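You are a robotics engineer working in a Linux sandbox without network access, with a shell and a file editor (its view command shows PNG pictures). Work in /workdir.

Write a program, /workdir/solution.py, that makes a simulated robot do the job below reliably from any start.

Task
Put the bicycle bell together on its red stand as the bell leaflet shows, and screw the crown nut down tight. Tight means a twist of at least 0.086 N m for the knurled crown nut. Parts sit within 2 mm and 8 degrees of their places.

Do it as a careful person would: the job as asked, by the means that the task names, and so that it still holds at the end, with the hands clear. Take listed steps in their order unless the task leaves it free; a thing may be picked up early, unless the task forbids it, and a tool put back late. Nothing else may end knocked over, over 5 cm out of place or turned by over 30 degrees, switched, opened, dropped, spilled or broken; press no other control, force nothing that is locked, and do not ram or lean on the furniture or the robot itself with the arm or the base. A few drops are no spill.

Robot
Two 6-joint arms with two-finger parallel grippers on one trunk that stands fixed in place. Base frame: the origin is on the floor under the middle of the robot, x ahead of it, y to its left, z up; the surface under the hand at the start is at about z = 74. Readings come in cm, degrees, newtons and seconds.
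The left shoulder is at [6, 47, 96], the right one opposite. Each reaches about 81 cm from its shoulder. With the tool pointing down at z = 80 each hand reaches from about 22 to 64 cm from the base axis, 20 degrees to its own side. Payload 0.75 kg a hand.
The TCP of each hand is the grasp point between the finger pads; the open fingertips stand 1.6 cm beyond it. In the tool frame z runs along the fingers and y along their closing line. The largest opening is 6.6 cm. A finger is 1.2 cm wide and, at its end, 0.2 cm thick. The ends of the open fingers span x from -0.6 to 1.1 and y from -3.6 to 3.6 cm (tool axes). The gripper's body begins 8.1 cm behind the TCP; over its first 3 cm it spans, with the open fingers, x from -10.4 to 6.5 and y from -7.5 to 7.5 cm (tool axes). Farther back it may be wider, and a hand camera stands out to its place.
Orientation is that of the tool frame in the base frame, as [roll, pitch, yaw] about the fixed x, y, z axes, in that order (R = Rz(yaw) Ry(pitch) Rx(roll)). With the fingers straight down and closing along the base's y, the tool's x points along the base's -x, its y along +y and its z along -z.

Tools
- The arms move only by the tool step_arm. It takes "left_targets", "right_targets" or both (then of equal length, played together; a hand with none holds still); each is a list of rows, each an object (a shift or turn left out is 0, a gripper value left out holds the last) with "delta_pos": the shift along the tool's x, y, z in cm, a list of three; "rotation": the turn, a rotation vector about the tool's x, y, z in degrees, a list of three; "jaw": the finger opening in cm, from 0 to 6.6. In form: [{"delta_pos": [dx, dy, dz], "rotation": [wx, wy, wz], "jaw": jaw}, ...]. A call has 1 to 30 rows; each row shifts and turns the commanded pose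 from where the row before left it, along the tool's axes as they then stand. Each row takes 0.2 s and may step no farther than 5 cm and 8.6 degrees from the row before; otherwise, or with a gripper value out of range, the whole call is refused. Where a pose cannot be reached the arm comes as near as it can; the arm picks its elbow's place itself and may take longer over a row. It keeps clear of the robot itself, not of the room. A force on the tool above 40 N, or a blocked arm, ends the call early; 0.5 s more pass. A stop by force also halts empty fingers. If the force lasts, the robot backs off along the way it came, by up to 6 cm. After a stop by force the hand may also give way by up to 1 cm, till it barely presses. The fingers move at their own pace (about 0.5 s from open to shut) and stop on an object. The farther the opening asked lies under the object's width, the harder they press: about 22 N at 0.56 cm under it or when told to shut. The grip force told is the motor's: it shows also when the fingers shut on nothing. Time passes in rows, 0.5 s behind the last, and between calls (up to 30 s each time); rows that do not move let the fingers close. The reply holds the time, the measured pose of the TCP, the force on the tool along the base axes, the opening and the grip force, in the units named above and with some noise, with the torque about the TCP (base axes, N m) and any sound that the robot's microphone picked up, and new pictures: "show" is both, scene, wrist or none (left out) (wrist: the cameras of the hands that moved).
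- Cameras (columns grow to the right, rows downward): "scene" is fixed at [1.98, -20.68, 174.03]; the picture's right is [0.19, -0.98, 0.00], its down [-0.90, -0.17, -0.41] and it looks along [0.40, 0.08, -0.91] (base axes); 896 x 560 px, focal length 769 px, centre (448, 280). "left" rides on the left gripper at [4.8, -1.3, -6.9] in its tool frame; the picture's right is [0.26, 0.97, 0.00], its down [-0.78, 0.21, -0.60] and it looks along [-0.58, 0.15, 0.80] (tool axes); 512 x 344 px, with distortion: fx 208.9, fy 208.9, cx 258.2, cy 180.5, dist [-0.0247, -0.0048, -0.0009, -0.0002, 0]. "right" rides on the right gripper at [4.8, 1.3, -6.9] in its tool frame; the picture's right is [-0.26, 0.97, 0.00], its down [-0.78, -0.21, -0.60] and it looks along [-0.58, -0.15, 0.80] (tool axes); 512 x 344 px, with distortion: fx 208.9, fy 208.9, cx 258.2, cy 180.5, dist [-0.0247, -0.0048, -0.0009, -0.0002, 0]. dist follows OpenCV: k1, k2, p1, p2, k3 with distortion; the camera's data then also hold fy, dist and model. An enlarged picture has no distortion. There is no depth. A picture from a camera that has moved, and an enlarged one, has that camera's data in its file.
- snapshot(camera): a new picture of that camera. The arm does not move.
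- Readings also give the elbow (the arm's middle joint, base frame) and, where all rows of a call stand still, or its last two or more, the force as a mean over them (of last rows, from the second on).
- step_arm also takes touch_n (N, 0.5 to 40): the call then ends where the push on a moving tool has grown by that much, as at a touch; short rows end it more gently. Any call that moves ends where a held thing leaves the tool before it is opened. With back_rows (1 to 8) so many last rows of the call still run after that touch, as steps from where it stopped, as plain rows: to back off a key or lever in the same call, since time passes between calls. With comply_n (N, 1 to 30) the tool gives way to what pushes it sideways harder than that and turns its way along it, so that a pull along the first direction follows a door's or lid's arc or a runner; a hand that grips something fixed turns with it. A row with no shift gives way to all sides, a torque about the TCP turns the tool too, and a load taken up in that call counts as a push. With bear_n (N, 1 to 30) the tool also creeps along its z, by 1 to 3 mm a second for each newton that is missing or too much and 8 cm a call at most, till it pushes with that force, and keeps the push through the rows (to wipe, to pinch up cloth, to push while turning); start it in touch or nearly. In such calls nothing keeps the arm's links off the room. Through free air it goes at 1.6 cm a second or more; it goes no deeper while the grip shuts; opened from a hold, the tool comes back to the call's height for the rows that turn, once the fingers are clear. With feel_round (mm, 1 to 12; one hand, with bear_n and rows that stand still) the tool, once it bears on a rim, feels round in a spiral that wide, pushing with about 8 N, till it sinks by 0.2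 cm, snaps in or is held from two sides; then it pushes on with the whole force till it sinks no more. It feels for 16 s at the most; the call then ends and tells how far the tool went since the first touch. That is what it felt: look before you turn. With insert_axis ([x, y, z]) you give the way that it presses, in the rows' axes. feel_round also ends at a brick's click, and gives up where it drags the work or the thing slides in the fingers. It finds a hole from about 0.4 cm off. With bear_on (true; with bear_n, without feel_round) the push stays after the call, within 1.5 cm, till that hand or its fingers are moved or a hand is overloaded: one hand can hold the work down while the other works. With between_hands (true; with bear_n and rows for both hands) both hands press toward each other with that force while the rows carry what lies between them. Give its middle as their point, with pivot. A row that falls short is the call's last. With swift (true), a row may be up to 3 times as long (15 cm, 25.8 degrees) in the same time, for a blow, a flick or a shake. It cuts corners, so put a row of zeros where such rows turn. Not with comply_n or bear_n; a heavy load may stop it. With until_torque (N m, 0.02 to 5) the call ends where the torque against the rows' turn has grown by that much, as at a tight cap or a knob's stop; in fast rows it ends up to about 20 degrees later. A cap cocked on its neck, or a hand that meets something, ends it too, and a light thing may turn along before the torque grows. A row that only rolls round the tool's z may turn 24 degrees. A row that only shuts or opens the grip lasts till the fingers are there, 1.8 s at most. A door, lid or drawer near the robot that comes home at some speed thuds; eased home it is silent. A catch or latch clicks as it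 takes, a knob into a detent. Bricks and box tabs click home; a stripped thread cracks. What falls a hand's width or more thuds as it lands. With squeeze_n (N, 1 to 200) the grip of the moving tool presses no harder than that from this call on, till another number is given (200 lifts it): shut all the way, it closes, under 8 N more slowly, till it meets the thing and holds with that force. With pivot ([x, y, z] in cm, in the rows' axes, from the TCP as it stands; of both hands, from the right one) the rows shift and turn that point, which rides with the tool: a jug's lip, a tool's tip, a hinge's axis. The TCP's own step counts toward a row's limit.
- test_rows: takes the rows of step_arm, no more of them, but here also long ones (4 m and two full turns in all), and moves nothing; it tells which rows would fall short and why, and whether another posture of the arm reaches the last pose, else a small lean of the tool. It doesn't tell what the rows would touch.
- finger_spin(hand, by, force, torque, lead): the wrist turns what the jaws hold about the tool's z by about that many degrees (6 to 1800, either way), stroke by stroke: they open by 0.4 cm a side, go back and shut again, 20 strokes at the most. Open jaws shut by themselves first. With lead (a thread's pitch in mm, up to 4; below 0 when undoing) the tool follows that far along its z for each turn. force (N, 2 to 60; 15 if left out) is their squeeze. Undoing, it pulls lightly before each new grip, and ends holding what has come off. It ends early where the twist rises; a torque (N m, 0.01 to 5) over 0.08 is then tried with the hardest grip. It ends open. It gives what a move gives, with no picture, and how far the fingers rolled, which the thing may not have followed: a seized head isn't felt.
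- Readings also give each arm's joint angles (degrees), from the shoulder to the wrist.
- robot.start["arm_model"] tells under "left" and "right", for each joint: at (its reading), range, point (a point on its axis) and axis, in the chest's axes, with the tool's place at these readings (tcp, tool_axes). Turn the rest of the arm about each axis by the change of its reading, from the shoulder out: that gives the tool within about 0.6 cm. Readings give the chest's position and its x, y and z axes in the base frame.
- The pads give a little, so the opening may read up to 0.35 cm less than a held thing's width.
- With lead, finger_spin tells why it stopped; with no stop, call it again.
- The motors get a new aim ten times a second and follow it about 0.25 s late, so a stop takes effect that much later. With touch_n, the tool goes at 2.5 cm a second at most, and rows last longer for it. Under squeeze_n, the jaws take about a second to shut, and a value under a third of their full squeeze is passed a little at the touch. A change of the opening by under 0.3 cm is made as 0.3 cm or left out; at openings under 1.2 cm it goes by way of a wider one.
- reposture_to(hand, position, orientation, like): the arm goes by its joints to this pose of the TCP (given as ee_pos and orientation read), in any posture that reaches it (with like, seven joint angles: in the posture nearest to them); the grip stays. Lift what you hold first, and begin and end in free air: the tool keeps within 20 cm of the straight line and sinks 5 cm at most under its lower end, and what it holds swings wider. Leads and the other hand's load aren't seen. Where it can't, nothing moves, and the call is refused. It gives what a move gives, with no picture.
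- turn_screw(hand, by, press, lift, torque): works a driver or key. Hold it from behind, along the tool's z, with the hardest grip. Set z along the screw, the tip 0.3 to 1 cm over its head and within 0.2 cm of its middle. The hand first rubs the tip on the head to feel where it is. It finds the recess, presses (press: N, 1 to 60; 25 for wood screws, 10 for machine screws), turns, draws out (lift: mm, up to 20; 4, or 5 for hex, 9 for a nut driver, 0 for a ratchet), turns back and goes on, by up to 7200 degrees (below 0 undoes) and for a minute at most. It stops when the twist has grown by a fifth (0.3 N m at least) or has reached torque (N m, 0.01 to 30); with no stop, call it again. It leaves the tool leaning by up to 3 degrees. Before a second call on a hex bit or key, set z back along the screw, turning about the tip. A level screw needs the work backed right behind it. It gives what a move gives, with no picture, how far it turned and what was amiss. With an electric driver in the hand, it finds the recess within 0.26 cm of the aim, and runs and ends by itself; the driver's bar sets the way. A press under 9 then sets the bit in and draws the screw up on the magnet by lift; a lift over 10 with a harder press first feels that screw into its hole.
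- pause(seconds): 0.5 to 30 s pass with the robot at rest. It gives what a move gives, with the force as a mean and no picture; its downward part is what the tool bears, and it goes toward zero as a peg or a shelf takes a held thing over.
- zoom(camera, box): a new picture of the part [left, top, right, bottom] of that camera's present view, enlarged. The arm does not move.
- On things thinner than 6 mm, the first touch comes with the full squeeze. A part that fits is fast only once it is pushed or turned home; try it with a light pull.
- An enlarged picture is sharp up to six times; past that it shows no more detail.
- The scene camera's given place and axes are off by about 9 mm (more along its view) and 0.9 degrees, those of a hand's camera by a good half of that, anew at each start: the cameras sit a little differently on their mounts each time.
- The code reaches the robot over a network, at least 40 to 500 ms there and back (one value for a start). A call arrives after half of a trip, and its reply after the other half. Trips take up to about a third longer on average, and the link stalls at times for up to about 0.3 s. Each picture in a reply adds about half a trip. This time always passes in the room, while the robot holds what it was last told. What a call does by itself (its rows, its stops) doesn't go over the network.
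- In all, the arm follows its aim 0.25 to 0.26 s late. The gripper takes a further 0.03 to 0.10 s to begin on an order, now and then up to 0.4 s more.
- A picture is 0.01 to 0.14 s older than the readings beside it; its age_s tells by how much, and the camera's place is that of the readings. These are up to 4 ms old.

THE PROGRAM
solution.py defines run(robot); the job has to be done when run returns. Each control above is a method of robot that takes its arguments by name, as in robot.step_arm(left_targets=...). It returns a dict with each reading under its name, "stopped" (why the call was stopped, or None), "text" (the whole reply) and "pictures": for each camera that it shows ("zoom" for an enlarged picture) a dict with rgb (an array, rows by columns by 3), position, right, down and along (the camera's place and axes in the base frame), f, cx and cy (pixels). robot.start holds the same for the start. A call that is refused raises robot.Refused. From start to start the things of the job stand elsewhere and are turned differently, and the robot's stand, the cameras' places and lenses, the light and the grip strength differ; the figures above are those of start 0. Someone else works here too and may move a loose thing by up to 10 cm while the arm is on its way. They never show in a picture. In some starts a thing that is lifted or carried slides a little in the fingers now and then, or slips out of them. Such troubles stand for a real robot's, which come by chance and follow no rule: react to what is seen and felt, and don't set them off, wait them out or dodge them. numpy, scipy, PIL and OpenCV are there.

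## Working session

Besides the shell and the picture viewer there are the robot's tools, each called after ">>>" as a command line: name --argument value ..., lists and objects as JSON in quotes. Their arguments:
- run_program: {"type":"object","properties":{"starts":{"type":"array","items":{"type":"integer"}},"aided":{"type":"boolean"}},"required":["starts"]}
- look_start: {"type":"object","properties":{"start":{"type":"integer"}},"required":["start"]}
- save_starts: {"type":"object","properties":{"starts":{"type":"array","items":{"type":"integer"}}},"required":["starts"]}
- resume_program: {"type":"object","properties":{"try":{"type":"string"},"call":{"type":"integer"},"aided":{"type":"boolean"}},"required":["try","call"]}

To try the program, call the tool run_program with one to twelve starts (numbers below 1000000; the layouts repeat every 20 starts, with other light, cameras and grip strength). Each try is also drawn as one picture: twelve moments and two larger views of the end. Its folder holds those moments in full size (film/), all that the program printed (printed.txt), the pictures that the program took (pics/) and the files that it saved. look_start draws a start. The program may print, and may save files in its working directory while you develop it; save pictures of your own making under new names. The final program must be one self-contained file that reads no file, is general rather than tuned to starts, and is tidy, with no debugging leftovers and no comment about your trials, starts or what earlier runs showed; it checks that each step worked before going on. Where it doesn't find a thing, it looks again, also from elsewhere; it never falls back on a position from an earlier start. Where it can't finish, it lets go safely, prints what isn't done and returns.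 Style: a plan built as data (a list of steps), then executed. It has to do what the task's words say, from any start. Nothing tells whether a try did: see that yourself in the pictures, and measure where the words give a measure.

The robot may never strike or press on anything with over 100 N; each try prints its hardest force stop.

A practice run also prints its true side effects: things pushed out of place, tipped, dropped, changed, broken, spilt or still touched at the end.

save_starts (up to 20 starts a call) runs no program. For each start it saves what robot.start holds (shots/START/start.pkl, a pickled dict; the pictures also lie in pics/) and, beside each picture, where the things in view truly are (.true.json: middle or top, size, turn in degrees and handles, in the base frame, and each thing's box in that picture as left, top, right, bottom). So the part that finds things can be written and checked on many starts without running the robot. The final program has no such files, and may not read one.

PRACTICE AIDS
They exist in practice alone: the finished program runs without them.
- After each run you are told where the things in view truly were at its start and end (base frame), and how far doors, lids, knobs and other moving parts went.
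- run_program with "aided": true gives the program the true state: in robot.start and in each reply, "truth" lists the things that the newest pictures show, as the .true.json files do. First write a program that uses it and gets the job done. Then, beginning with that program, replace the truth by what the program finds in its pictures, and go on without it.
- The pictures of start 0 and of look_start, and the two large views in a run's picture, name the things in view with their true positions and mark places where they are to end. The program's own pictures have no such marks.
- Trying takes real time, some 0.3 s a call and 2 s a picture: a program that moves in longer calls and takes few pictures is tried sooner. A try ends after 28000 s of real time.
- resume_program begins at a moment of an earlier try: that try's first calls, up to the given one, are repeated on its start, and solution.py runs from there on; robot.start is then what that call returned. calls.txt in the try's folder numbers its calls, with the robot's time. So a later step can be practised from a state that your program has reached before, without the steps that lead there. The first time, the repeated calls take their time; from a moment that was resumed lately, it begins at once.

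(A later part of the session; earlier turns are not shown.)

```bash
cd /workdir; awk '/## step 5/{p=1} p' runs/043_start1003/log.txt | cut -c1-190 | head -64
```

```text
[924 79] ## step 5 calls None
[924 79] ===== spring
[924 79] way spring seat 4.932 left tilt 6 [-0.111 -1.602]
[941 80] pick spring left q [-61.  30. 100.  -5.  44. -57.] w 0.520 tool z [ 0.    -0.105 -0.995] y [ 0.     0.995 -0.105]
[941 80] look spring 0.42/0.42 n311 [ 0.084  0.079  0.01   0.016 -0.103 -0.246]
[946 80] look spring 0.38/0.38 n295 [-0.024 -0.013  0.026 -0.005  0.     0.103]
[950 80]    settled 1 slides left 3 aims 0 s 2 [ 0.024 -0.028  0.046 -0.006 -0.024  0.142]
[954 80] gripped spring 0.460 11.000 [-0.064 -0.051 -0.119 -0.033 -0.037  0.044]
[959 80] held spring 0.48/0.60 n181 d0.10 [-0.036  0.014 -0.248  6.107  0.654 -0.13 ] jaw 0.460
[959 81] way spring seat 6.439 left tilt 11 [-0.111 -1.602]
[977 81] FORCED spring [-2.073  0.951 19.568]
[977 81] SETBACK fit the spring forced drop
[980 81] DROPPED [-2.128  0.893  6.21 ]
[982 81] ===== spring
[994 88] EXAMINE spring merits [0.346 0.325] score 0.251 [-2.658 -0.958  6.695] tilt 66 yaw 47 low 6.25 sights 0.75 | 3.9 t66 z6.25, 3.3 t96 z6.21, 2.5 t113 z6.05, 2.0 t99 z6.39, 1.6 t72 z6.
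[994 88]       truth return spring [-9.9  4.   0.3] yaw 0.000 tilt 180
[1046 91] leads spring 0.69 [-9.9  4.   0. ] 0.55 [0.  2.2 7. ] 0.46 [-0.4  3.1  6.2] 0.41 [-4.2 -7.1  2. ] 0.39 [-7.2  2.8  2. ]
[1063 96] EXAMINE spring merits [0.597 0.608] score 0.571 [-9.93   4.015  0.637] tilt 1 yaw 0 low 0.36 sights 0.66 | 16.4 t1 z0.36, 16.4 t0 z0.36, 16.3 t0 z0.38, 15.9 t0 z0.40, 15.9 t0 z0.41
[1063 96]       truth return spring [-9.9  4.   0.3] yaw 0.000 tilt 180
[1063 97] way spring seat 4.224 left tilt 6 [-0.111 -1.602]
[1080 97] pick spring left q [-60.  32.  95.   3.  55. 116.] w 0.520 tool z [-0.     0.105 -0.995] y [-0.    -0.995 -0.105]
[1080 98] look spring 0.49/0.49 n310 [ 0.002  0.01  -0.004 -0.092  1.228 -0.074]
[1085 98] look spring 0.41/0.39 n247 [ 0.012 -0.018  0.02   0.203 -0.868  0.184]
[1092 98]    settled 3 slides left 3 aims 1 s 4 [-0.01   0.002  0.003 -0.009  0.013  0.207]
[1095 98] gripped spring 0.000 20.900 [-0.016 -0.008  0.116  0.006 -0.051 -0.055]
[1097 98] SETBACK fit the spring the fingers missed the spring
[1104 98] ===== spring
[1118 103] EXAMINE spring merits [0.588 0.603] score 0.559 [-9.937  4.017  0.688] tilt 1 yaw 0 low 0.41 sights 0.66 | 13.9 t1 z0.41, 13.8 t2 z0.41, 13.8 t0 z0.44, 13.8 t0 z0.42, 13.8 t0 z0.4
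[1118 103]       truth return spring [-9.9  4.   0.3] yaw 0.000 tilt 180
[1118 104] way spring seat 6.250 left tilt 6 [-0.111 -1.602]
[1130 104] pick spring left q [-55.  27. 105.  -7.  41. -52.] w 0.520 tool z [ 0.    -0.105 -0.995] y [ 0.     0.995 -0.105]
[1130 104] look spring 0.45/0.46 n312 [ 0.025  0.006 -0.073  0.869  0.145  0.029]
[1136 105] look spring 0.41/0.43 n278 [ 0.013 -0.001  0.031 -0.168  0.129 -0.319]
[1142 105]    settled 3 slides left 3 aims 1 s 5 [-0.034 -0.047  0.005  0.038  0.23  -0.113]
[1146 105] gripped spring 0.090 0.100 [ 0.017  0.1    0.024 -0.242  0.115  0.015]
[1147 105] SETBACK fit the spring the fingers missed the spring
[1155 105] ===== spring
[1167 110] EXAMINE spring merits [0.609 0.602] score 0.568 [-9.927  4.016  0.619] tilt 2 yaw 0 low 0.34 sights 0.59 | 14.0 t2 z0.34, 13.8 t0 z0.37, 13.8 t5 z0.32, 13.6 t0 z0.37, 12.6 t8 z0.3
[1167 110]       truth return spring [-9.9  4.   0.3] yaw 0.000 tilt 180
[1167 111] way spring seat 6.228 left tilt 6 [-0.111 -1.602]
[1187 111] pick spring left q [-60.  31.  97.   2.  53. 118.] w 0.520 tool z [-0.     0.105 -0.995] y [-0.    -0.995 -0.105]
[1187 111] look spring 0.50/0.49 n297 [-0.007  0.018 -0.022  0.708  1.3   -0.159]
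[1192 111] look spring 0.41/0.43 n207 [ 0.    -0.007  0.023  0.246 -0.776 -0.007]
[1200 111]    settled 4 slides left 3 aims 1 s 7 [-0.026 -0.037  0.019  0.065  0.117 -0.004]
[1204 111] gripped spring 0.000 25.300 [ 0.012 -0.025  0.05   0.096 -0.052 -0.015]
[1205 111] SETBACK fit the spring the fingers missed the spring
[1213 111] ===== spring
[1227 117] EXAMINE spring merits [0.603 0.611] score 0.579 [-9.923  4.005  0.713] tilt 0 yaw 0 low 0.45 sights 0.66 | 14.2 t0 z0.45, 14.1 t1 z0.41, 14.0 t0 z0.40, 13.9 t2 z0.40, 13.9 t0 z0.3
[1227 117]       truth return spring [-9.9  4.   0.3] yaw 0.000 tilt 180
[1227 118] way spring seat 7.519 left tilt 6 [-0.111 -1.602]
[1227 118] way spring rest 4.163 left tilt 0 [-11.  -0.]
[1239 118] pick spring left q [-56.  27. 104.  -6.  43. -53.] w 0.520 tool z [ 0.    -0.105 -0.995] y [ 0.     0.995 -0.105]
[1239 118] look spring 0.41/0.42 n309 [ 0.011  0.012 -0.048  0.004  0.202 -0.01 ]
[1245 119] look spring 0.41/0.41 n267 [ 0.002  0.023  0.007 -0.006  0.002  0.223]
[1264 119]    settled 11 slides left 3 aims 4 s 18 [-0.01  -0.015  0.006  0.361  0.006  0.254]
[1268 119] gripped spring 0.000 21.400 [-0.029  0.092  0.067 -0.244 -0.072 -0.068]
[1269 119] SETBACK fit the spring the fingers missed the spring
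[1277 119] ===== spring
[1289 124] EXAMINE spring merits [0.612 0.625] score 0.570 [-9.928  4.01   0.654] tilt 2 yaw 0 low 0.38 sights 0.59 | 13.9 t2 z0.38, 13.9 t0 z0.40, 13.8 t0 z0.40, 13.6 t5 z0.34, 13.1 t11 z0.
[1289 124]       truth return spring [-9.9  4.   0.3] yaw 0.000 tilt 180
[1289 125] way spring seat 7.511 left tilt 6 [-0.111 -1.602]
[1289 125] way spring rest 4.225 left tilt 0 [-11.   0.]
[1309 125] pick spring left q [-60.  31.  96.   2.  53. 118.] w 0.520 tool z [-0.     0.105 -0.995] y [-0.    -0.995 -0.105]
[1309 125] look spring 0.45/0.45 n271 [ 0.003 -0.005 -0.056  0.536  0.674 -0.071]
```

```bash
cd /workdir && grep -h "gripped spring\|pick spring\|INSPECT spring" runs/043_start10{00,01,05,06,09,10,12,14,16,17,18}/log.txt | cut -c1-130
```

```text
[758 60] pick spring right q [36. 41. 80. 10. 56. 52.] w 0.520 tool z [ 0.105 -0.104 -0.989] y [-0.    -0.995  0.105]
[779 61] gripped spring 0.470 10.900 [ 0.044 -0.001  0.068  0.192  0.081 -0.017]
[848 69] INSPECT spring [-0.076 -0.003  0.025  3.359  1.394 -0.221]
[962 110] pick spring left q [-54.  37.  86.  -0.  57.   7.] w 0.520 tool z [-0.  0. -1.] y [-0. -1.  0.]
[975 111] gripped spring 0.490 11.200 [-0.067  0.059 -0.098 -0.049 -0.011 -0.005]
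[1041 119] pick spring right q [62. 59. 45. -5. 84. 14.] w 0.520 tool z [-0.105 -0.104 -0.989] y [ 0.     0.995 -0.105]
[1060 120] gripped spring 0.460 10.900 [-0.007  0.019 -0.017 -0.065 -0.118 -0.099]
[1153 126] INSPECT spring [ 0.037  0.014  0.044  3.297  0.381 -0.879]
[906 76] pick spring right q [ 60.  34.  97. -27.  51. -62.] w 0.520 tool z [-0.309 -0.099 -0.946] y [ 0.     0.995 -0.105]
[922 77] gripped spring 0.460 12.000 [-0.042  0.018  0.043 -0.306 -0.105  0.029]
[1018 82] INSPECT spring [-0.023 -0.009  0.043  3.347  0.01  -2.017]
[565 55] pick spring left q [-32.  40.  87. -34.  68. -48.] w 0.520 tool z [-0.5    0.    -0.866] y [0. 1. 0.]
[582 55] gripped spring 0.440 10.800 [ 0.02  -0.018  0.059  0.051  0.195 -0.151]
[766 70] pick spring left q [-50.  47.  70.  11.  73.  53.] w 0.520 tool z [ 0.309 -0.    -0.951] y [-0. -1.  0.]
[782 70] gripped spring 0.480 10.700 [ 0.009  0.024 -0.006 -0.094  0.039 -0.171]
[875 76] INSPECT spring [-0.034  0.037  0.047  2.578  1.379 -1.606]
[774 78] pick spring right q [  55.   40.   84.   13.   65. -133.] w 2.700 tool z [-0.    -0.995  0.105] y [-1.  0.  0.]
[793 79] gripped spring 2.660 9.500 [-0.007  0.013 -0.028 -0.134  0.02  -0.047]
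[846 86] pick spring right q [ 61.  55.  51.  -1.  78. -50.] w 0.520 tool z [-0.105  0.    -0.995] y [0. 1. 0.]
[878 87] gripped spring 0.450 11.000 [-0.048  0.018  0.102  0.054  0.072  0.092]
[972 92] INSPECT spring [ 0.006 -0.027  0.009  3.4   -0.362 -0.442]
[682 67] pick spring right q [54. 40. 83.  8. 62. 32.] w 0.520 tool z [-0.105  0.104 -0.989] y [0.    0.995 0.105]
[702 68] gripped spring 0.470 11.400 [-0.011 -0.029  0.105  0.239 -0.109  0.024]
[795 74] INSPECT spring [0.013 0.021 0.069 2.881 1.157 1.845]
[569 58] pick spring right q [41. 37. 94. 35. 59. 64.] w 0.520 tool z [ 0.5   -0.    -0.866] y [-0. -1.  0.]
[580 59] gripped spring 0.470 11.000 [ 0.004  0.016  0.01  -0.117 -0.044 -0.041]
[753 77] pick spring right q [ 67.  55.  57. -32.  66. -85.] w 2.700 tool z [ 0.     0.995 -0.105] y [-1.  0.  0.]
[802 78] gripped spring 2.650 9.200 [-0.078 -0.013 -0.054 -0.079 -0.35   0.301]
[858 85] pick spring right q [ 68.  58.  51. -29.  72.   7.] w 0.520 tool z [ 0.     0.995 -0.105] y [0.    0.105 0.995]
[870 86] gripped spring 0.510 10.500 [-0.041  0.037 -0.024 -0.046 -0.004  0.025]
[939 94] pick spring left q [-64.  52.  59.  14.  77.  82.] w 0.520 tool z [ 0.208  0.102 -0.973] y [-0.    -0.995 -0.105]
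[967 94] gripped spring 0.470 10.400 [-0.009 -0.025  0.075  0.09   0.004  0.005]
[1055 100] INSPECT spring [ 0.005  0.04   0.072  1.741  1.458 -0.981]
[538 61] pick spring right q [ 25.  26. 114. -14.  59. -44.] w 0.520 tool z [-0.309  0.099 -0.946] y [0.    0.995 0.105]
[562 62] gripped spring 0.480 10.800 [ 0.055  0.095  0.054 -0.243  0.184  0.104]
[687 75] pick spring right q [ 60.  27. 107.  -5.  55.  -2.] w 2.700 tool z [-0.    -0.995 -0.105] y [ 1. -0.  0.]
[699 75] gripped spring 2.660 8.500 [ 0.067  0.02   0.014 -0.02   0.052  0.062]
[763 82] pick spring right q [  59.   32.   95.   -3.   60. -113.] w 0.520 tool z [-0.    -0.105 -0.995] y [-0.    -0.995  0.105]
[778 83] gripped spring 0.480 11.000 [ 0.027 -0.015 -0.004  0.037  0.006  0.06 ]
[868 89] INSPECT spring [ 0.043  0.016  0.047  3.426  1.641 -0.421]
[738 74] pick spring right q [ 19.  38.  90.  15.  44. 156.] w 0.520 tool z [ 0.208  0.102 -0.973] y [-0.    -0.995 -0.105]
[758 74] gripped spring 0.460 11.100 [-0.116  0.122  0.079 -0.303 -0.289  0.04 ]
[966 96] pick spring right q [ 33.  57.  59.  62.  45. -95.] w 0.520 tool z [ 0.743  0.636 -0.207] y [0.    0.309 0.951]
[617 60] pick spring left q [-54.  49.  65.  -5.  62. 106.] w 0.520 tool z [-0.105 -0.104 -0.989] y [-0.    -0.995  0.105]
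[641 61] gripped spring 0.480 11.100 [-0.018 -0.23   0.367  0.568 -0.2   -0.095]
[782 77] pick spring left q [ -45.   28.  105.   -9.   36. -118.] w 0.520 tool z [-0.208 -0.102 -0.973] y [ 0.     0.995 -0.105]
[536 55] pick spring right q [32. 51. 61. 26. 73. 55.] w 0.520 tool z [ 0.309 -0.099 -0.946] y [-0.    -0.995  0.105]
[554 56] gripped spring 0.480 10.100 [ 0.01  -0.    -0.006  0.014 -0.005  0.05 ]
[602 70] pick spring right q [31. 38. 77. 35. 78. 25.] w 0.520 tool z [ 0.407 -0.282 -0.869] y [-0.    -0.951  0.309]
[615 70] gripped spring 0.460 9.900 [-0.009 -0.048 -0.052  0.197 -0.071 -0.026]
[687 76] INSPECT spring [-0.001 -0.001  0.053  3.803 -0.087 -1.301]
```

```bash
cd /workdir && f() { awk "/$2/{p=1} p" runs/043_start$1/log.txt | grep -v "look \|settled\|drift\|=====\|cage nut" | cut -c1-165 | head -$3; echo; }; f 1000 "FORCED dome" 34; f 1014 "FORCED rotor" 60
```

```text
[2327 176] FORCED dome [ 0.374  1.303 14.078]
[2327 176] SETBACK fit the dome forced drop
[2331 176] DROPPED [0.316 1.436 6.21 ]
[2348 184] EXAMINE dome merits [0.245 0.194] score 0.203 [-0.381  1.492  8.071] tilt 15 yaw 66 low 6.26 sights 0.72 | 6.0 t15 z6.26, 5.8 t3 z7.18, 5.3 t16 z6.60, 4.2
[2430 186] leads dome 0.40 [-3.6 -3.5  6.2] 0.39 [-3.5 -1.3  7. ] 0.33 [-11.3 -10.8   0. ] 0.30 [12.6  3.4 -0.9] 0.24 [-1.4 -3.6  2. ]
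[2447 194] EXAMINE dome merits [0.236 0.099] score 0.184 [-3.081 -2.789  7.829] tilt 10 yaw 142 low 6.21 sights 0.56 | 3.6 t10 z6.21, 2.3 t12 z6.38, 2.1 t23 z6.32, 2
[2472 202] EXAMINE dome merits [0.347 0.21 ] score 0.059 [-3.009 -2.228  9.508] tilt 23 yaw 52 low 7.37 sights 0.70 | 3.8 t23 z7.37, 3.2 t27 z6.51, 2.8 t18 z6.94, 2.
[2499 207] EXAMINE dome merits [0.114 0.244] score 0.007 [-11.571 -10.457   2.041] tilt 20 yaw -104 low 0.00 sights 0.48 | 0.0 t20 z0.00, -0.2 t7 z0.09, -0.2 t7 z0.0
[2744 220] leads dome 0.49 [14.5  2.6 -0.9] 0.46 [ 0.8 -0.5  7. ] 0.43 [14.6  3.2 -0.9] 0.37 [-2.4 -1.6  6.2] 0.37 [ -9.8 -20.7   0. ]
[2777 227] EXAMINE dome merits [0.45  0.415] score 0.414 [14.579  2.816  0.2  ] tilt 179 yaw -49 low -0.90 sights 0.59 | 15.3 t179 z-0.90, 15.3 t179 z-0.90, 15.2 t17
[2777 227] way dome seat 25.000
[2777 227] way dome rest 16.540 left tilt 84 [-10.698   3.051]
[2804 227] pick dome left q [ -40.   62.   48.  -20.   32. -146.] w 5.780 tool z [-0.646  0.173  0.743] y [-0.259 -0.966  0.   ]
[2820 227] gripped dome 5.510 9.700 [-0.106 -0.079 -0.001  0.302 -0.317 -0.116]
[2826 228] held dome 0.35/0.56 n572 [ 0.196  0.02   0.082 -3.908  2.745 -3.396] jaw 5.510
[2826 228] way dome rest 14.797 left tilt 102 [-10.456   2.928]
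[2855 228] released 6.400 [-0.015  0.018  0.001 -0.012  0.146 -0.04 ]
[2880 233] EXAMINE dome merits [0.246 0.22 ] score 0.234 [-12.267   0.254   2.586] tilt 24 yaw 171 low 0.38 sights 0.56 | 3.8 t24 z0.38, 2.5 t26 z0.00, 2.4 t17 z0.41
[2880 233]       truth chrome dome [-12.8  -0.9   1.1] yaw -60.000 tilt 180
[2910 234] leads dome 0.51 [-13.   -1.1   0. ] 0.34 [-14.9  -1.1  -0.9] 0.33 [-10.9  -1.7   0. ] 0.20 [0.9 7.2 0. ] 0.19 [-7.3 -8.3  0. ]
[2926 240] EXAMINE dome merits [0.467 0.399] score 0.486 [-12.802  -0.899   1.1  ] tilt 179 yaw 103 low 0.00 sights 0.58 | 17.5 t179 z0.00, 17.4 t179 z0.00, 8.1 t0 z
[2926 240]       truth chrome dome [-12.8  -0.9   1.1] yaw -60.000 tilt 180
[2926 240] way dome seat 25.000
[2926 241] way dome rest 15.724 left tilt 108 [-10.685   2.997]
[2941 241] pick dome left q [-55.  50.  62. -25.  64. -91.] w 5.780 tool z [0.203 0.352 0.914] y [-0.866  0.5    0.   ]
[2978 241] gripped dome 5.530 7.700 [ 0.011  0.016 -0.004 -0.033  0.044 -0.023]
[2984 242] held dome 0.47/0.51 n576 [ 0.114  0.055  0.193 -0.552 -1.901 -0.273] jaw 5.530
[2984 242] way dome rest 15.033 left tilt 108 [-10.53    4.934]
[3007 242] released 6.330 [ 0.007  0.091 -0.075  0.202 -0.169 -0.165]
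[3030 247] EXAMINE dome merits [0.279 0.329] score 0.268 [-11.789   2.188   2.398] tilt 26 yaw -67 low 0.15 sights 0.58 | 6.3 t26 z0.15, 6.3 t0 z0.90, 3.5 t19 z0.11,
[3030 247]       truth chrome dome [-12.2   1.5   1.1] yaw 171.000 tilt 180
[3060 248] leads dome 0.47 [-11.5   1.7   0. ] 0.33 [-11.5  -0.4   0. ] 0.28 [-0.8 12.5  0. ] 0.21 [-6.7 -1.2  0. ] 0.21 [-6.7 -0.1  0. ]
[3076 253] EXAMINE dome merits [0.433 0.447] score 0.471 [-12.203   1.505   1.1  ] tilt 179 yaw 43 low 0.00 sights 0.54 | 18.1 t179 z0.00, 17.9 t179 z0.00, 17.9 t179
[3076 253]       truth chrome dome [-12.2   1.5   1.1] yaw 171.000 tilt 180

[1296 123] FORCED rotor [-0.158  0.234 14.48 ]
[1296 123] SETBACK fit the rotor forced drop
[1299 123] DROPPED [-0.186  0.279  6.21 ]
[1314 130] EXAMINE rotor merits [0.252 0.195] score 0.210 [-0.036 -1.327  7.219] tilt 131 yaw 164 low 6.21 sights 0.76 | 3.7 t131 z6.21, 3.3 t122 z6.38, 3.0 t115 z7.
[1314 130]       truth green rotor [9.1 6.  0.5] yaw 19.000 tilt 180
[1348 133] leads rotor 0.62 [9.1 6.  0. ] 0.50 [6.2 4.2 2. ] 0.43 [3.2 2.2 6.2] 0.41 [2.6 1.8 7. ] 0.29 [-10.2 -11.8   0. ]
[1363 137] EXAMINE rotor merits [0.481 0.459] score 0.518 [9.131 6.086 0.514] tilt 178 yaw -152 low 0.00 sights 0.56 | 11.6 t178 z0.00, 11.6 t177 z0.00, 11.6 t178 z0
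[1363 137]       truth green rotor [9.1 6.  0.5] yaw 19.000 tilt 180
[1363 137] way rotor seat 25.000
[1363 138] way rotor rest 21.567 right tilt 150 [-11.07    6.237]
[1384 138] pick rotor right q [48. 62. 37. -7. 74. 35.] w 1.350 tool z [-0.208  0.     0.978] y [0. 1. 0.]
[1401 139] gripped rotor 1.260 8.500 [-0.038 -0.055 -0.012  0.052 -0.04   0.047]
[1405 139] held rotor 0.52/0.51 n200 [-0.018 -0.01  -0.007  0.318  0.312  0.112] jaw 1.260
[1405 139] way rotor rest 16.774 right tilt 150 [-11.073   6.236]
[1422 139] released 1.960 [ 0.036  0.057 -0.15   0.005  0.04   0.035]
[1436 143] EXAMINE rotor merits [0.453 0.514] score 0.540 [-11.054   5.605   0.56 ] tilt 179 yaw 98 low 0.06 sights 0.55 | 12.1 t179 z0.06, 12.1 t179 z0.06, 12.1 t17
[1436 143]       truth green rotor [-11.    5.6   0.5] yaw 110.000 tilt 180
[1436 143] way rotor seat 25.000
[1436 144] way rotor rest 16.844 right tilt 144 [-11.29    5.975]
[1452 144] pick rotor right q [ 57.  35.  92.  14.  50. 124.] w 1.350 tool z [0.208 0.    0.978] y [0. 1. 0.]
[1466 144] gripped rotor 1.260 8.000 [-0.101 -0.038  0.09   0.016 -0.136  0.033]
[1471 145] held rotor 0.58/0.59 n197 [-0.037 -0.    -0.004  0.034  0.47  -0.087] jaw 1.260
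[1471 145] way rotor rest 16.896 right tilt 150 [-10.787   6.126]
[1504 145] released 1.960 [-0.012 -0.024 -0.037 -0.029  0.015 -0.002]
[1519 149] EXAMINE rotor merits [0.47  0.417] score 0.565 [-11.336   5.852   0.512] tilt 178 yaw -74 low 0.00 sights 0.46 | 11.6 t178 z0.00, 11.3 t178 z0.00, 10.9 t1
[1519 149]       truth green rotor [-11.3   5.8   0.5] yaw 31.000 tilt 180
[1519 149] way rotor seat 25.000
[1519 150] way rotor rest 16.086 left tilt 114 [-10.637   6.27 ]
[1540 150] pick rotor left q [-56.  52.  62. -28.  71. -80.] w 1.350 tool z [0.407 0.    0.914] y [0. 1. 0.]
[1552 151] gripped rotor 1.260 9.100 [ 0.028  0.033  0.053 -0.253  0.023 -0.197]
[1557 151] held rotor 0.48/0.52 n222 [ 0.013 -0.     0.061  0.367 -2.4   -0.445] jaw 1.260
[1557 151] way rotor rest 15.197 left tilt 102 [-10.682   6.365]
[1579 151] released 1.960 [-0.02   0.011 -0.029  0.035  0.04   0.003]
[1599 156] EXAMINE rotor merits [0.483 0.442] score 0.497 [-12.207   4.63    0.557] tilt 178 yaw -59 low 0.05 sights 0.63 | 10.4 t178 z0.05, 10.0 t178 z0.05, 10.0 t1
[1599 156]       truth green rotor [-12.1   4.6   0.5] yaw -133.000 tilt 180
[1599 156] way rotor seat 25.000
[1599 156] way rotor rest 15.722 left tilt 114 [-10.638   6.27 ]
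[1609 156] pick rotor left q [-58.  48.  71. -30.  60. -93.] w 1.350 tool z [0.407 0.    0.914] y [0. 1. 0.]
[1631 157] gripped rotor 1.260 8.600 [-0.01  -0.019 -0.069 -0.047 -0.172  0.026]
[1636 158] held rotor 0.50/0.52 n226 [ 0.03   0.017 -0.033 -0.64  -0.578 -1.044] jaw 1.260
[1636 158] way rotor rest 15.626 left tilt 114 [-10.814   4.412]
[1655 158] released 1.960 [ 0.012  0.073 -0.085  0.161 -0.234 -0.19 ]
[1674 162] EXAMINE rotor merits [0.507 0.344] score 0.486 [-11.395   3.206   0.558] tilt 179 yaw 84 low 0.05 sights 0.72 | 9.5 t179 z0.05, 9.4 t178 z0.06, 8.4 t167 z
[1674 162]       truth green rotor [-11.4   3.2   0.5] yaw 65.000 tilt 180
[1674 162] way rotor seat 25.000
[1674 162] way rotor rest 15.527 left tilt 108 [-10.64    6.303]
[1683 162] pick rotor left q [ -59.   45.   76.  -29.   48. -110.] w 1.350 tool z [0.407 0.    0.914] y [0. 1. 0.]
[1698 163] gripped rotor 1.260 8.500 [-0.067  0.016  0.062 -0.067 -0.055 -0.066]
[1702 163] held rotor 0.51/0.52 n223 [-0.028 -0.009 -0.01   0.813  0.308  0.072] jaw 1.260
[1702 163] SETBACK fit the rotor the rotor does not come to lie upright
[1710 163] way rotor rest 15.533 left tilt 102 [-10.723   6.397]
[1731 163] released 1.960 [-0.024  0.059 -0.082  0.203 -0.037 -0.042]
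[1750 168] EXAMINE rotor merits [0.379 0.293] score 0.417 [-12.355   4.083   0.638] tilt 165 yaw -126 low 0.00 sights 0.63 | 9.3 t165 z0.00, 6.3 t0 z0.00, 6.2 t0 z0.
[1750 168]       truth green rotor [-12.2   4.1   0.5] yaw -125.000 tilt 180
[1750 168] way rotor seat 25.000
[1750 169] way rotor rest 18.946 left tilt 126 [-10.652   6.198]
[1766 169] pick rotor left q [-59.  61.  43. -23.  83.  65.] w 1.350 tool z [ 0.309 -0.     0.951] y [-0. -1.  0.]
[1779 170] gripped rotor 1.260 8.300 [ 0.066 -0.002  0.039  0.131  0.091 -0.038]
[1784 170] held rotor 0.49/0.53 n185 [-0.029 -0.014  0.027 -0.369  0.258  1.272] jaw 1.260
[1784 170] way rotor rest 15.820 left tilt 126 [-10.654   6.202]
```

```bash
cd /workdir && f() { awk "/$2/{p=1} p" runs/043_start$1/log.txt | grep -v "=====\|cage nut" | cut -c1-165 | head -$3; echo; }; f 1017 "FORCED spring" 24;  f 1016 "FORCED spring" 24; f 1006 "## step 17" 60
```

```text
[662 62] FORCED spring [-3.252 -1.111 18.213]
[662 62] SETBACK fit the spring forced drop
[665 62] DROPPED [-3.014 -1.252  1.98 ]
[677 67] EXAMINE spring merits [0.188 0.169] score 0.118 [-4.503 -2.773  2.671] tilt 65 yaw 77 low 2.07 sights 0.79 | 3.4 t65 z2.07, 3.3 t64 z2.57, 3.1 t65 z2.09, 3.
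[677 67]       truth return spring [-6.4  2.6  0.3] yaw -98.000 tilt 180
[741 70] leads spring 0.68 [-6.6  3.   2. ] 0.66 [-6.5  2.7  0. ] 0.60 [-6.4  2.7  0. ] 0.56 [ 0.7 -1.2  7. ] 0.54 [-0.2 -2.   6.2]
[759 76] EXAMINE spring merits [0.534 0.388] score 0.407 [-6.427  2.673  0.686] tilt 0 yaw 81 low 0.41 sights 0.59 | 11.7 t0 z0.41, 4.0 t8 z1.18, 3.1 t0 z1.26, 1.9 t
[759 76]       truth return spring [-6.4  2.6  0.3] yaw -98.000 tilt 180
[759 77] way spring seat 2.411 left tilt 6 [-0.104 -1.61 ]
[782 77] pick spring left q [ -45.   28.  105.   -9.   36. -118.] w 0.520 tool z [-0.208 -0.102 -0.973] y [ 0.     0.995 -0.105]
[782 77] look spring 0.50/0.50 n317 [ 0.036 -0.013  0.001 -0.053  0.039  0.17 ]
[787 77] look spring 0.51/0.51 n361 [ 0.012  0.025 -0.012  0.004  0.026  0.132]
[795 78]    settled 3 slides left 3 aims 1 s 5 [ 0.024  0.007  0.013  0.068  0.045 -0.059]
[799 78] SETBACK fit the spring stopped in row 3 (left hand): the held thing left the tool; the commanded pose is now the measured one
[823 83] EXAMINE spring merits [0.405 0.396] score 0.246 [-4.911  2.154  0.595] tilt 0 yaw 90 low 0.33 sights 0.58 | 6.3 t0 z0.33, 6.2 t6 z0.25, 3.7 t52 z0.31, 2.9 t
[823 83]       truth return spring [-4.9  2.1  0.3] yaw -90.000 tilt 180
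[888 86] leads spring 0.72 [-5.   2.4  2. ] 0.60 [-5.1  2.1  0. ] 0.58 [-5.6  1.1  2. ] 0.53 [0.2 3.2 6.2] 0.50 [ 0.  -2.3  7. ]
[906 92] EXAMINE spring merits [0.464 0.547] score 0.358 [-4.891  2.271  0.807] tilt 0 yaw 90 low 0.53 sights 0.73 | 8.9 t0 z0.53, 2.3 t7 z1.89, 2.0 t37 z2.06, 1.6 t
[906 92]       truth return spring [-4.9  2.1  0.3] yaw -90.000 tilt 180
[906 94] way spring seat 25.000
[906 97] way spring rest 50.000
[906 97] SETBACK fit the spring there is no way to move the spring
[943 103] EXAMINE spring merits [0.42  0.433] score 0.336 [-4.9    2.196  0.625] tilt 2 yaw 90 low 0.34 sights 0.71 | 8.2 t2 z0.34, 8.2 t0 z0.36, 8.1 t0 z0.36, 8.1 t
[943 103]       truth return spring [-4.9  2.1  0.3] yaw -90.000 tilt 180

[786 75] FORCED spring [ 0.034 -4.679 14.559]
[786 75] SETBACK fit the spring forced drop
[789 75] DROPPED [-0.03  -4.665  1.98 ]
[806 79] EXAMINE spring merits [0.177 0.18 ] score 0.273 [ 1.578 -6.102  2.428] tilt 66 yaw -1 low 1.98 sights 0.77 | 4.0 t66 z1.98, 3.3 t91 z2.07, 3.3 t66 z2.05, 2.
[806 79]       truth return spring [ 4.2 -0.2  2.3] yaw 82.000 tilt 106
[874 82] leads spring 0.59 [ 4.3 -0.   2. ] 0.54 [ 4.3 -0.2  2. ] 0.54 [ 0.  -4.   6.2] 0.54 [-1.2  0.1  7. ] 0.36 [-4.1  6.6  2. ]
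[900 88] EXAMINE spring merits [0.455 0.47 ] score 0.432 [ 4.159 -0.229  2.314] tilt 106 yaw 81 low 2.00 sights 0.56 | 9.4 t106 z2.00, 9.3 t106 z2.00, 4.5 t73 z2.01,
[900 88]       truth return spring [ 4.2 -0.2  2.3] yaw 82.000 tilt 106
[900 88] way spring seat 25.000
[900 90] way spring rest 50.000
[900 90] SETBACK fit the spring there is no way to move the spring
[941 95] EXAMINE spring merits [0.46  0.475] score 0.331 [ 4.71  -0.52   2.578] tilt 77 yaw 86 low 2.12 sights 0.61 | 5.9 t77 z2.12, 5.8 t104 z1.87, 5.3 t77 z1.55, 4
[941 95]       truth return spring [ 4.2 -0.2  2.3] yaw 82.000 tilt 106
[941 95] way spring seat 25.000
[941 96] way spring rest 29.015 right tilt 42 [  8.853 -16.095]
[957 96]    tight route -0.293
[966 96] pick spring right q [ 33.  57.  59.  62.  45. -95.] w 0.520 tool z [ 0.743  0.636 -0.207] y [0.    0.309 0.951]
[966 97] look spring 0.10/0.16 n161 [-0.592 -0.148 -0.222 -2.446 -1.999 -0.868]
[966 97] SETBACK fit the spring the spring is not where it was expected
[1004 102] EXAMINE spring merits [0.465 0.453] score 0.351 [ 4.141 -0.23   2.284] tilt 107 yaw 83 low 1.96 sights 0.57 | 6.4 t107 z1.96, 6.4 t106 z2.01, 5.6 t112 z1.
[1004 102]       truth return spring [ 4.2 -0.2  2.3] yaw 82.000 tilt 106
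[1004 102] way spring seat 25.000
[1004 105] way spring rest 50.000
[1004 105] SETBACK fit the spring there is no way to move the spring

[2168 162] ## step 17 calls None
[2168 162] way nut seat 2.109 right tilt 0 [0. 0.]
[2184 162] pick nut right q [25. 50. 70. 39. 64. 79.] w 1.600 tool z [ 0.345 -0.476 -0.809] y [-0.809 -0.588  0.   ]
[2184 162] look nut 0.56/0.60 n181 [-0.023  0.047  0.052 -0.05  -0.017 -0.038]
[2190 162] look nut 0.58/0.61 n218 [ 0.028 -0.014  0.039 -0.044  0.032 -0.048]
[2197 162]    settled 3 slides left 3 aims 1 s 5 [ 0.027 -0.063  0.024 -0.054  0.088 -0.183]
[2201 162] gripped nut 1.520 10.000 [-0.013 -0.043  0.106  0.127 -0.102 -0.218]
[2206 162] held nut 0.66/0.68 n198 [ 0.076 -0.003  0.005  0.205  0.15  -0.011] jaw 1.520
[2206 162] way nut seat 1.010 right tilt 0 [0. 0.]
[2227 164] drift 0.89/0.88 n137 [ 0.023 -0.002  0.015 -0.038  0.011 -0.053]
[2227 164] held nut 0.73/0.72 n197 [ 0.008 -0.002 -0.01   0.174  0.096 -0.008] jaw 1.520
[2227 164] hover q [  55.   51.   54.  -18.   42. -147.] oblique 10 release 0.080 0.320 moved 0.016
[2261 164]    settled 15 slides left 3 aims 3 s 30 [ 0.013 -0.031 -0.046 -0.06   0.245 -0.04 ]
[2261 165] drift 0.78/0.86 n99 [-0.007  0.013  0.043 -0.214  0.03  -0.134]
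[2261 165] held nut 0.72/0.72 n197 [0.001 0.001 0.001 0.204 0.266 0.002] jaw 1.520
[2261 165] above [0.019 0.01  0.017]
[2298 165]    settled 17 slides left 0 aims 4 s 33 [-0.019  0.022  0.014 -0.324  0.546 -0.039]
[2298 166] drift 0.84/0.84 n136 [ 0.02  -0.003  0.016 -0.042  0.005 -0.051]
[2298 166] held nut 0.71/0.69 n195 [-0.014 -0.002  0.012  0.678 -0.096 -0.193] jaw 1.520
[2298 166] engaged [-0.014  0.001 -0.004]
[2301 166]    settled 0 slides left 2 aims 0 s 0 [ 0.02   0.015  0.017 -0.502  0.128 -0.478]
[2303 166] released 2.220 [ 0.076 -0.048  0.081 -0.076 -0.225 -0.089]
[2312 168] drift 0.70/0.74 n303 [-0.003 -0.016  0.03   0.076  0.097  0.049]
[2312 168] look nut 0.49/0.48 n251 [-0.034 -0.025 -0.031 -0.124  0.082  0.519]
[2312 168] INSPECT nut [-0.035 -0.026 -0.031 -0.125  0.083  0.519]
[2312 168]       truth knurled crown nut [ 0.  0. 10.] yaw -18.000 tilt 0
[2312 168] ## step 18 calls None
[2340 170] drift 0.79/0.80 n117 [-0.024 -0.012  0.017 -0.041  0.068 -0.014]
[2340 170] look nut 0.63/0.63 n296 [ 0.003  0.006  0.043 -0.131  0.012  0.457]
[2340 170] NUT [0.002 0.004 9.392]
[2340 170]       truth chrome dome [0.  0.  7.8] yaw -35.000 tilt 1
[2340 170]       truth knurled crown nut [ 0.  0. 10.] yaw -18.000 tilt 0
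[2340 170]       truth bell stand [0.  0.  4.8] yaw -90.000 tilt 0
[2350 170]    settled 3 slides left 3 aims 1 s 5 [-0.004  0.012 -0.024  0.027  0.069  0.042]
[2354 170]    spun True -0.035 1.520 [-0.141  0.126  0.287]
[2360 171] drift 0.76/0.77 n119 [-0.036 -0.006  0.017 -0.035  0.072 -0.016]
[2360 172] look nut 0.11/0.12 n298 [ 0.008 -0.01   0.038  0.011  0.011 -1.348]
[2360 172] SETBACK screw the nut down tight the nut is not on its thread
[2385 184] EXAMINE nut merits [0.31  0.264] score 0.061 [ 1.444 -1.775 10.381] tilt 84 yaw 7 low 9.52 sights 0.76 | 2.0 t84 z9.52, 1.8 t62 z9.18, 1.1 t114 z9.21, 0.5
[2385 184]       truth knurled crown nut [15.3 -4.  -0.1] yaw -11.000 tilt 90
[2443 186] leads nut 0.45 [-1.7  3.8  7. ] 0.39 [-1.6 -4.2  6.2] 0.28 [-5.2 -6.5  2. ] 0.27 [-4.1  0.2  2. ] 0.26 [3.8 7.2 2. ]
[2458 196] EXAMINE nut merits [0.246 0.295] score 0.052 [-0.362  4.607  7.572] tilt 15 yaw 32 low 6.76 sights 0.65 | 0.1 t15 z6.76, 0.1 t113 z7.01, 0.1 t72 z6.59, 0.
[2458 196]       truth knurled crown nut [15.3 -4.  -0.1] yaw -11.000 tilt 90
[2481 207] EXAMINE nut merits [0.26  0.199] score 0.020 [-1.034 -4.624  8.261] tilt 69 yaw -179 low 7.31 sights 0.48 | 3.0 t69 z7.31, 2.9 t69 z6.80, 1.1 t110 z6.35, 
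[2481 207]       truth knurled crown nut [15.3 -4.  -0.1] yaw -11.000 tilt 90
[2722 219] leads nut 0.62 [15.3 -3.6 -0.9] 0.59 [15.3 -3.9 -0.9] 0.48 [ 1.6 -4.2  7. ] 0.43 [1.2 4.2 6.2] 0.31 [ -7.8 -19.9   0. ]
[2752 226] EXAMINE nut merits [0.501 0.506] score 0.606 [15.216 -3.887 -0.029] tilt 89 yaw 94 low -0.84 sights 0.68 | 15.3 t89 z-0.84, 15.1 t89 z-0.84, 14.9 t89 z-0.
[2752 226]       truth knurled crown nut [15.3 -4.  -0.1] yaw -11.000 tilt 90
[2752 226] way nut seat 25.000
[2752 226] way nut rest 50.000
[2752 226] SETBACK screw the nut down tight there is no way to move the nut
[2791 232] EXAMINE nut merits [0.526 0.508] score 0.581 [15.209 -3.882 -0.092] tilt 89 yaw 76 low -0.90 sights 0.45 | 12.1 t89 z-0.90, 11.9 t89 z-0.89, 11.9 t89 z-0.
[2791 232]       truth knurled crown nut [15.3 -4.  -0.1] yaw -11.000 tilt 90
[2791 232] way nut seat 25.000
[2791 232] way nut rest 50.000
[2791 232] SETBACK screw the nut down tight there is no way to move the nut
[2834 236] EXAMINE nut merits [0.459 0.495] score 0.605 [15.213 -3.928 -0.035] tilt 89 yaw 76 low -0.84 sights 0.78 | 12.6 t89 z-0.84, 12.5 t89 z-0.85, 12.4 t89 z-0.
[2834 236]       truth knurled crown nut [15.3 -4.  -0.1] yaw -11.000 tilt 90
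[2834 236] way nut seat 25.000
[2834 236] way nut rest 50.000
```

```bash
cd /workdir && ls && ls dev && wc -l dev/*.py && cat build.sh final.sh
```

```text
__pycache__
a1.py
a2.py
a3.py
a4.py
a5.py
a6.py
a7.py
allplan.sh
an1.py
an10.py
an11.py
an12.py
an2.py
an3.py
an4.py
an5.py
an6.py
an7.py
an8.py
an9.py
ba0.py
build.sh
cal0.py
cover.py
cover2.py
crop.py
dev
dev_029
dev_033
dev_035
dev_036
dev_037
dev_038
dev_039
dev_old5
ed.py
f2.py
f3.py
fake.py
final.sh
final_039.py
fing.pkl
fing0.py
fing1.py
fs.py
lv.py
lv2.py
m.py
mont.py
nutlog.sh
pics
plot.py
raw.py
runs
s1.py
s2.py
s3.py
s4.py
s5.py
s6.py
sh.py
shape.py
shots
sidx.py
solution.py
sp1.py
sp2.py
sp3.py
sp4.py
sp5.py
sp6.py
sp7.py
sp8.py
st1.py
st2.py
stand.pkl
stand0.py
stand1.py
stand2.pkl
stand2.py
start0
sw.py
t0.py
t1.py
t2.py
t3.py
t4.py
t5.py
t6.py
tools.py
unused.py
arm.py
bench.py
cal.py
dbg.py
e1.py
e10.py
e11.py
e12.py
e13.py
e14.py
e15.py
e16.py
e17.py
e18.py
e19.py
e2.py
e20.py
e21.py
e22.py
e23.py
e24.py
e3.py
e4.py
e5.py
e6.py
e7.py
e8.py
e9.py
ex.py
find.py
geo.py
job.py
kin.py
kit.py
lib0.py
res.py
room.py
stress.py
vis.py
   360 dev/arm.py
   232 dev/bench.py
    90 dev/cal.py
    27 dev/dbg.py
    23 dev/e1.py
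    16 dev/e10.py
    37 dev/e11.py
    18 dev/e12.py
    26 dev/e13.py
    41 dev/e14.py
    27 dev/e15.py
    11 dev/e16.py
    49 dev/e17.py
    30 dev/e18.py
    37 dev/e19.py
    12 dev/e2.py
    17 dev/e20.py
    15 dev/e21.py
     5 dev/e22.py
    20 dev/e23.py
     5 dev/e24.py
    21 dev/e3.py
    21 dev/e4.py
    16 dev/e5.py
    34 dev/e6.py
     7 dev/e7.py
    19 dev/e8.py
    19 dev/e9.py
    33 dev/ex.py
   122 dev/find.py
   227 dev/geo.py
   528 dev/job.py
    27 dev/kin.py
   128 dev/kit.py
    54 dev/lib0.py
    19 dev/res.py
   120 dev/room.py
    22 dev/stress.py
   223 dev/vis.py
  2738 total
#!/bin/bash
# usage: build.sh module...   (geo vis dbg are always first)
cd /workdir/dev; cat geo.py vis.py dbg.py $(for m in "$@"; do echo $m.py; done) > ../solution.py; python3 -m py_compile ../solution.py
#!/bin/bash
cd /workdir/dev; cat geo.py vis.py arm.py kit.py find.py room.py cal.py bench.py job.py | sed -E 's/; spy\(.*\)  #D$/  #D/' | grep -v '#D$' > ../solution.py; python3 -m py_compile ../solution.py
```

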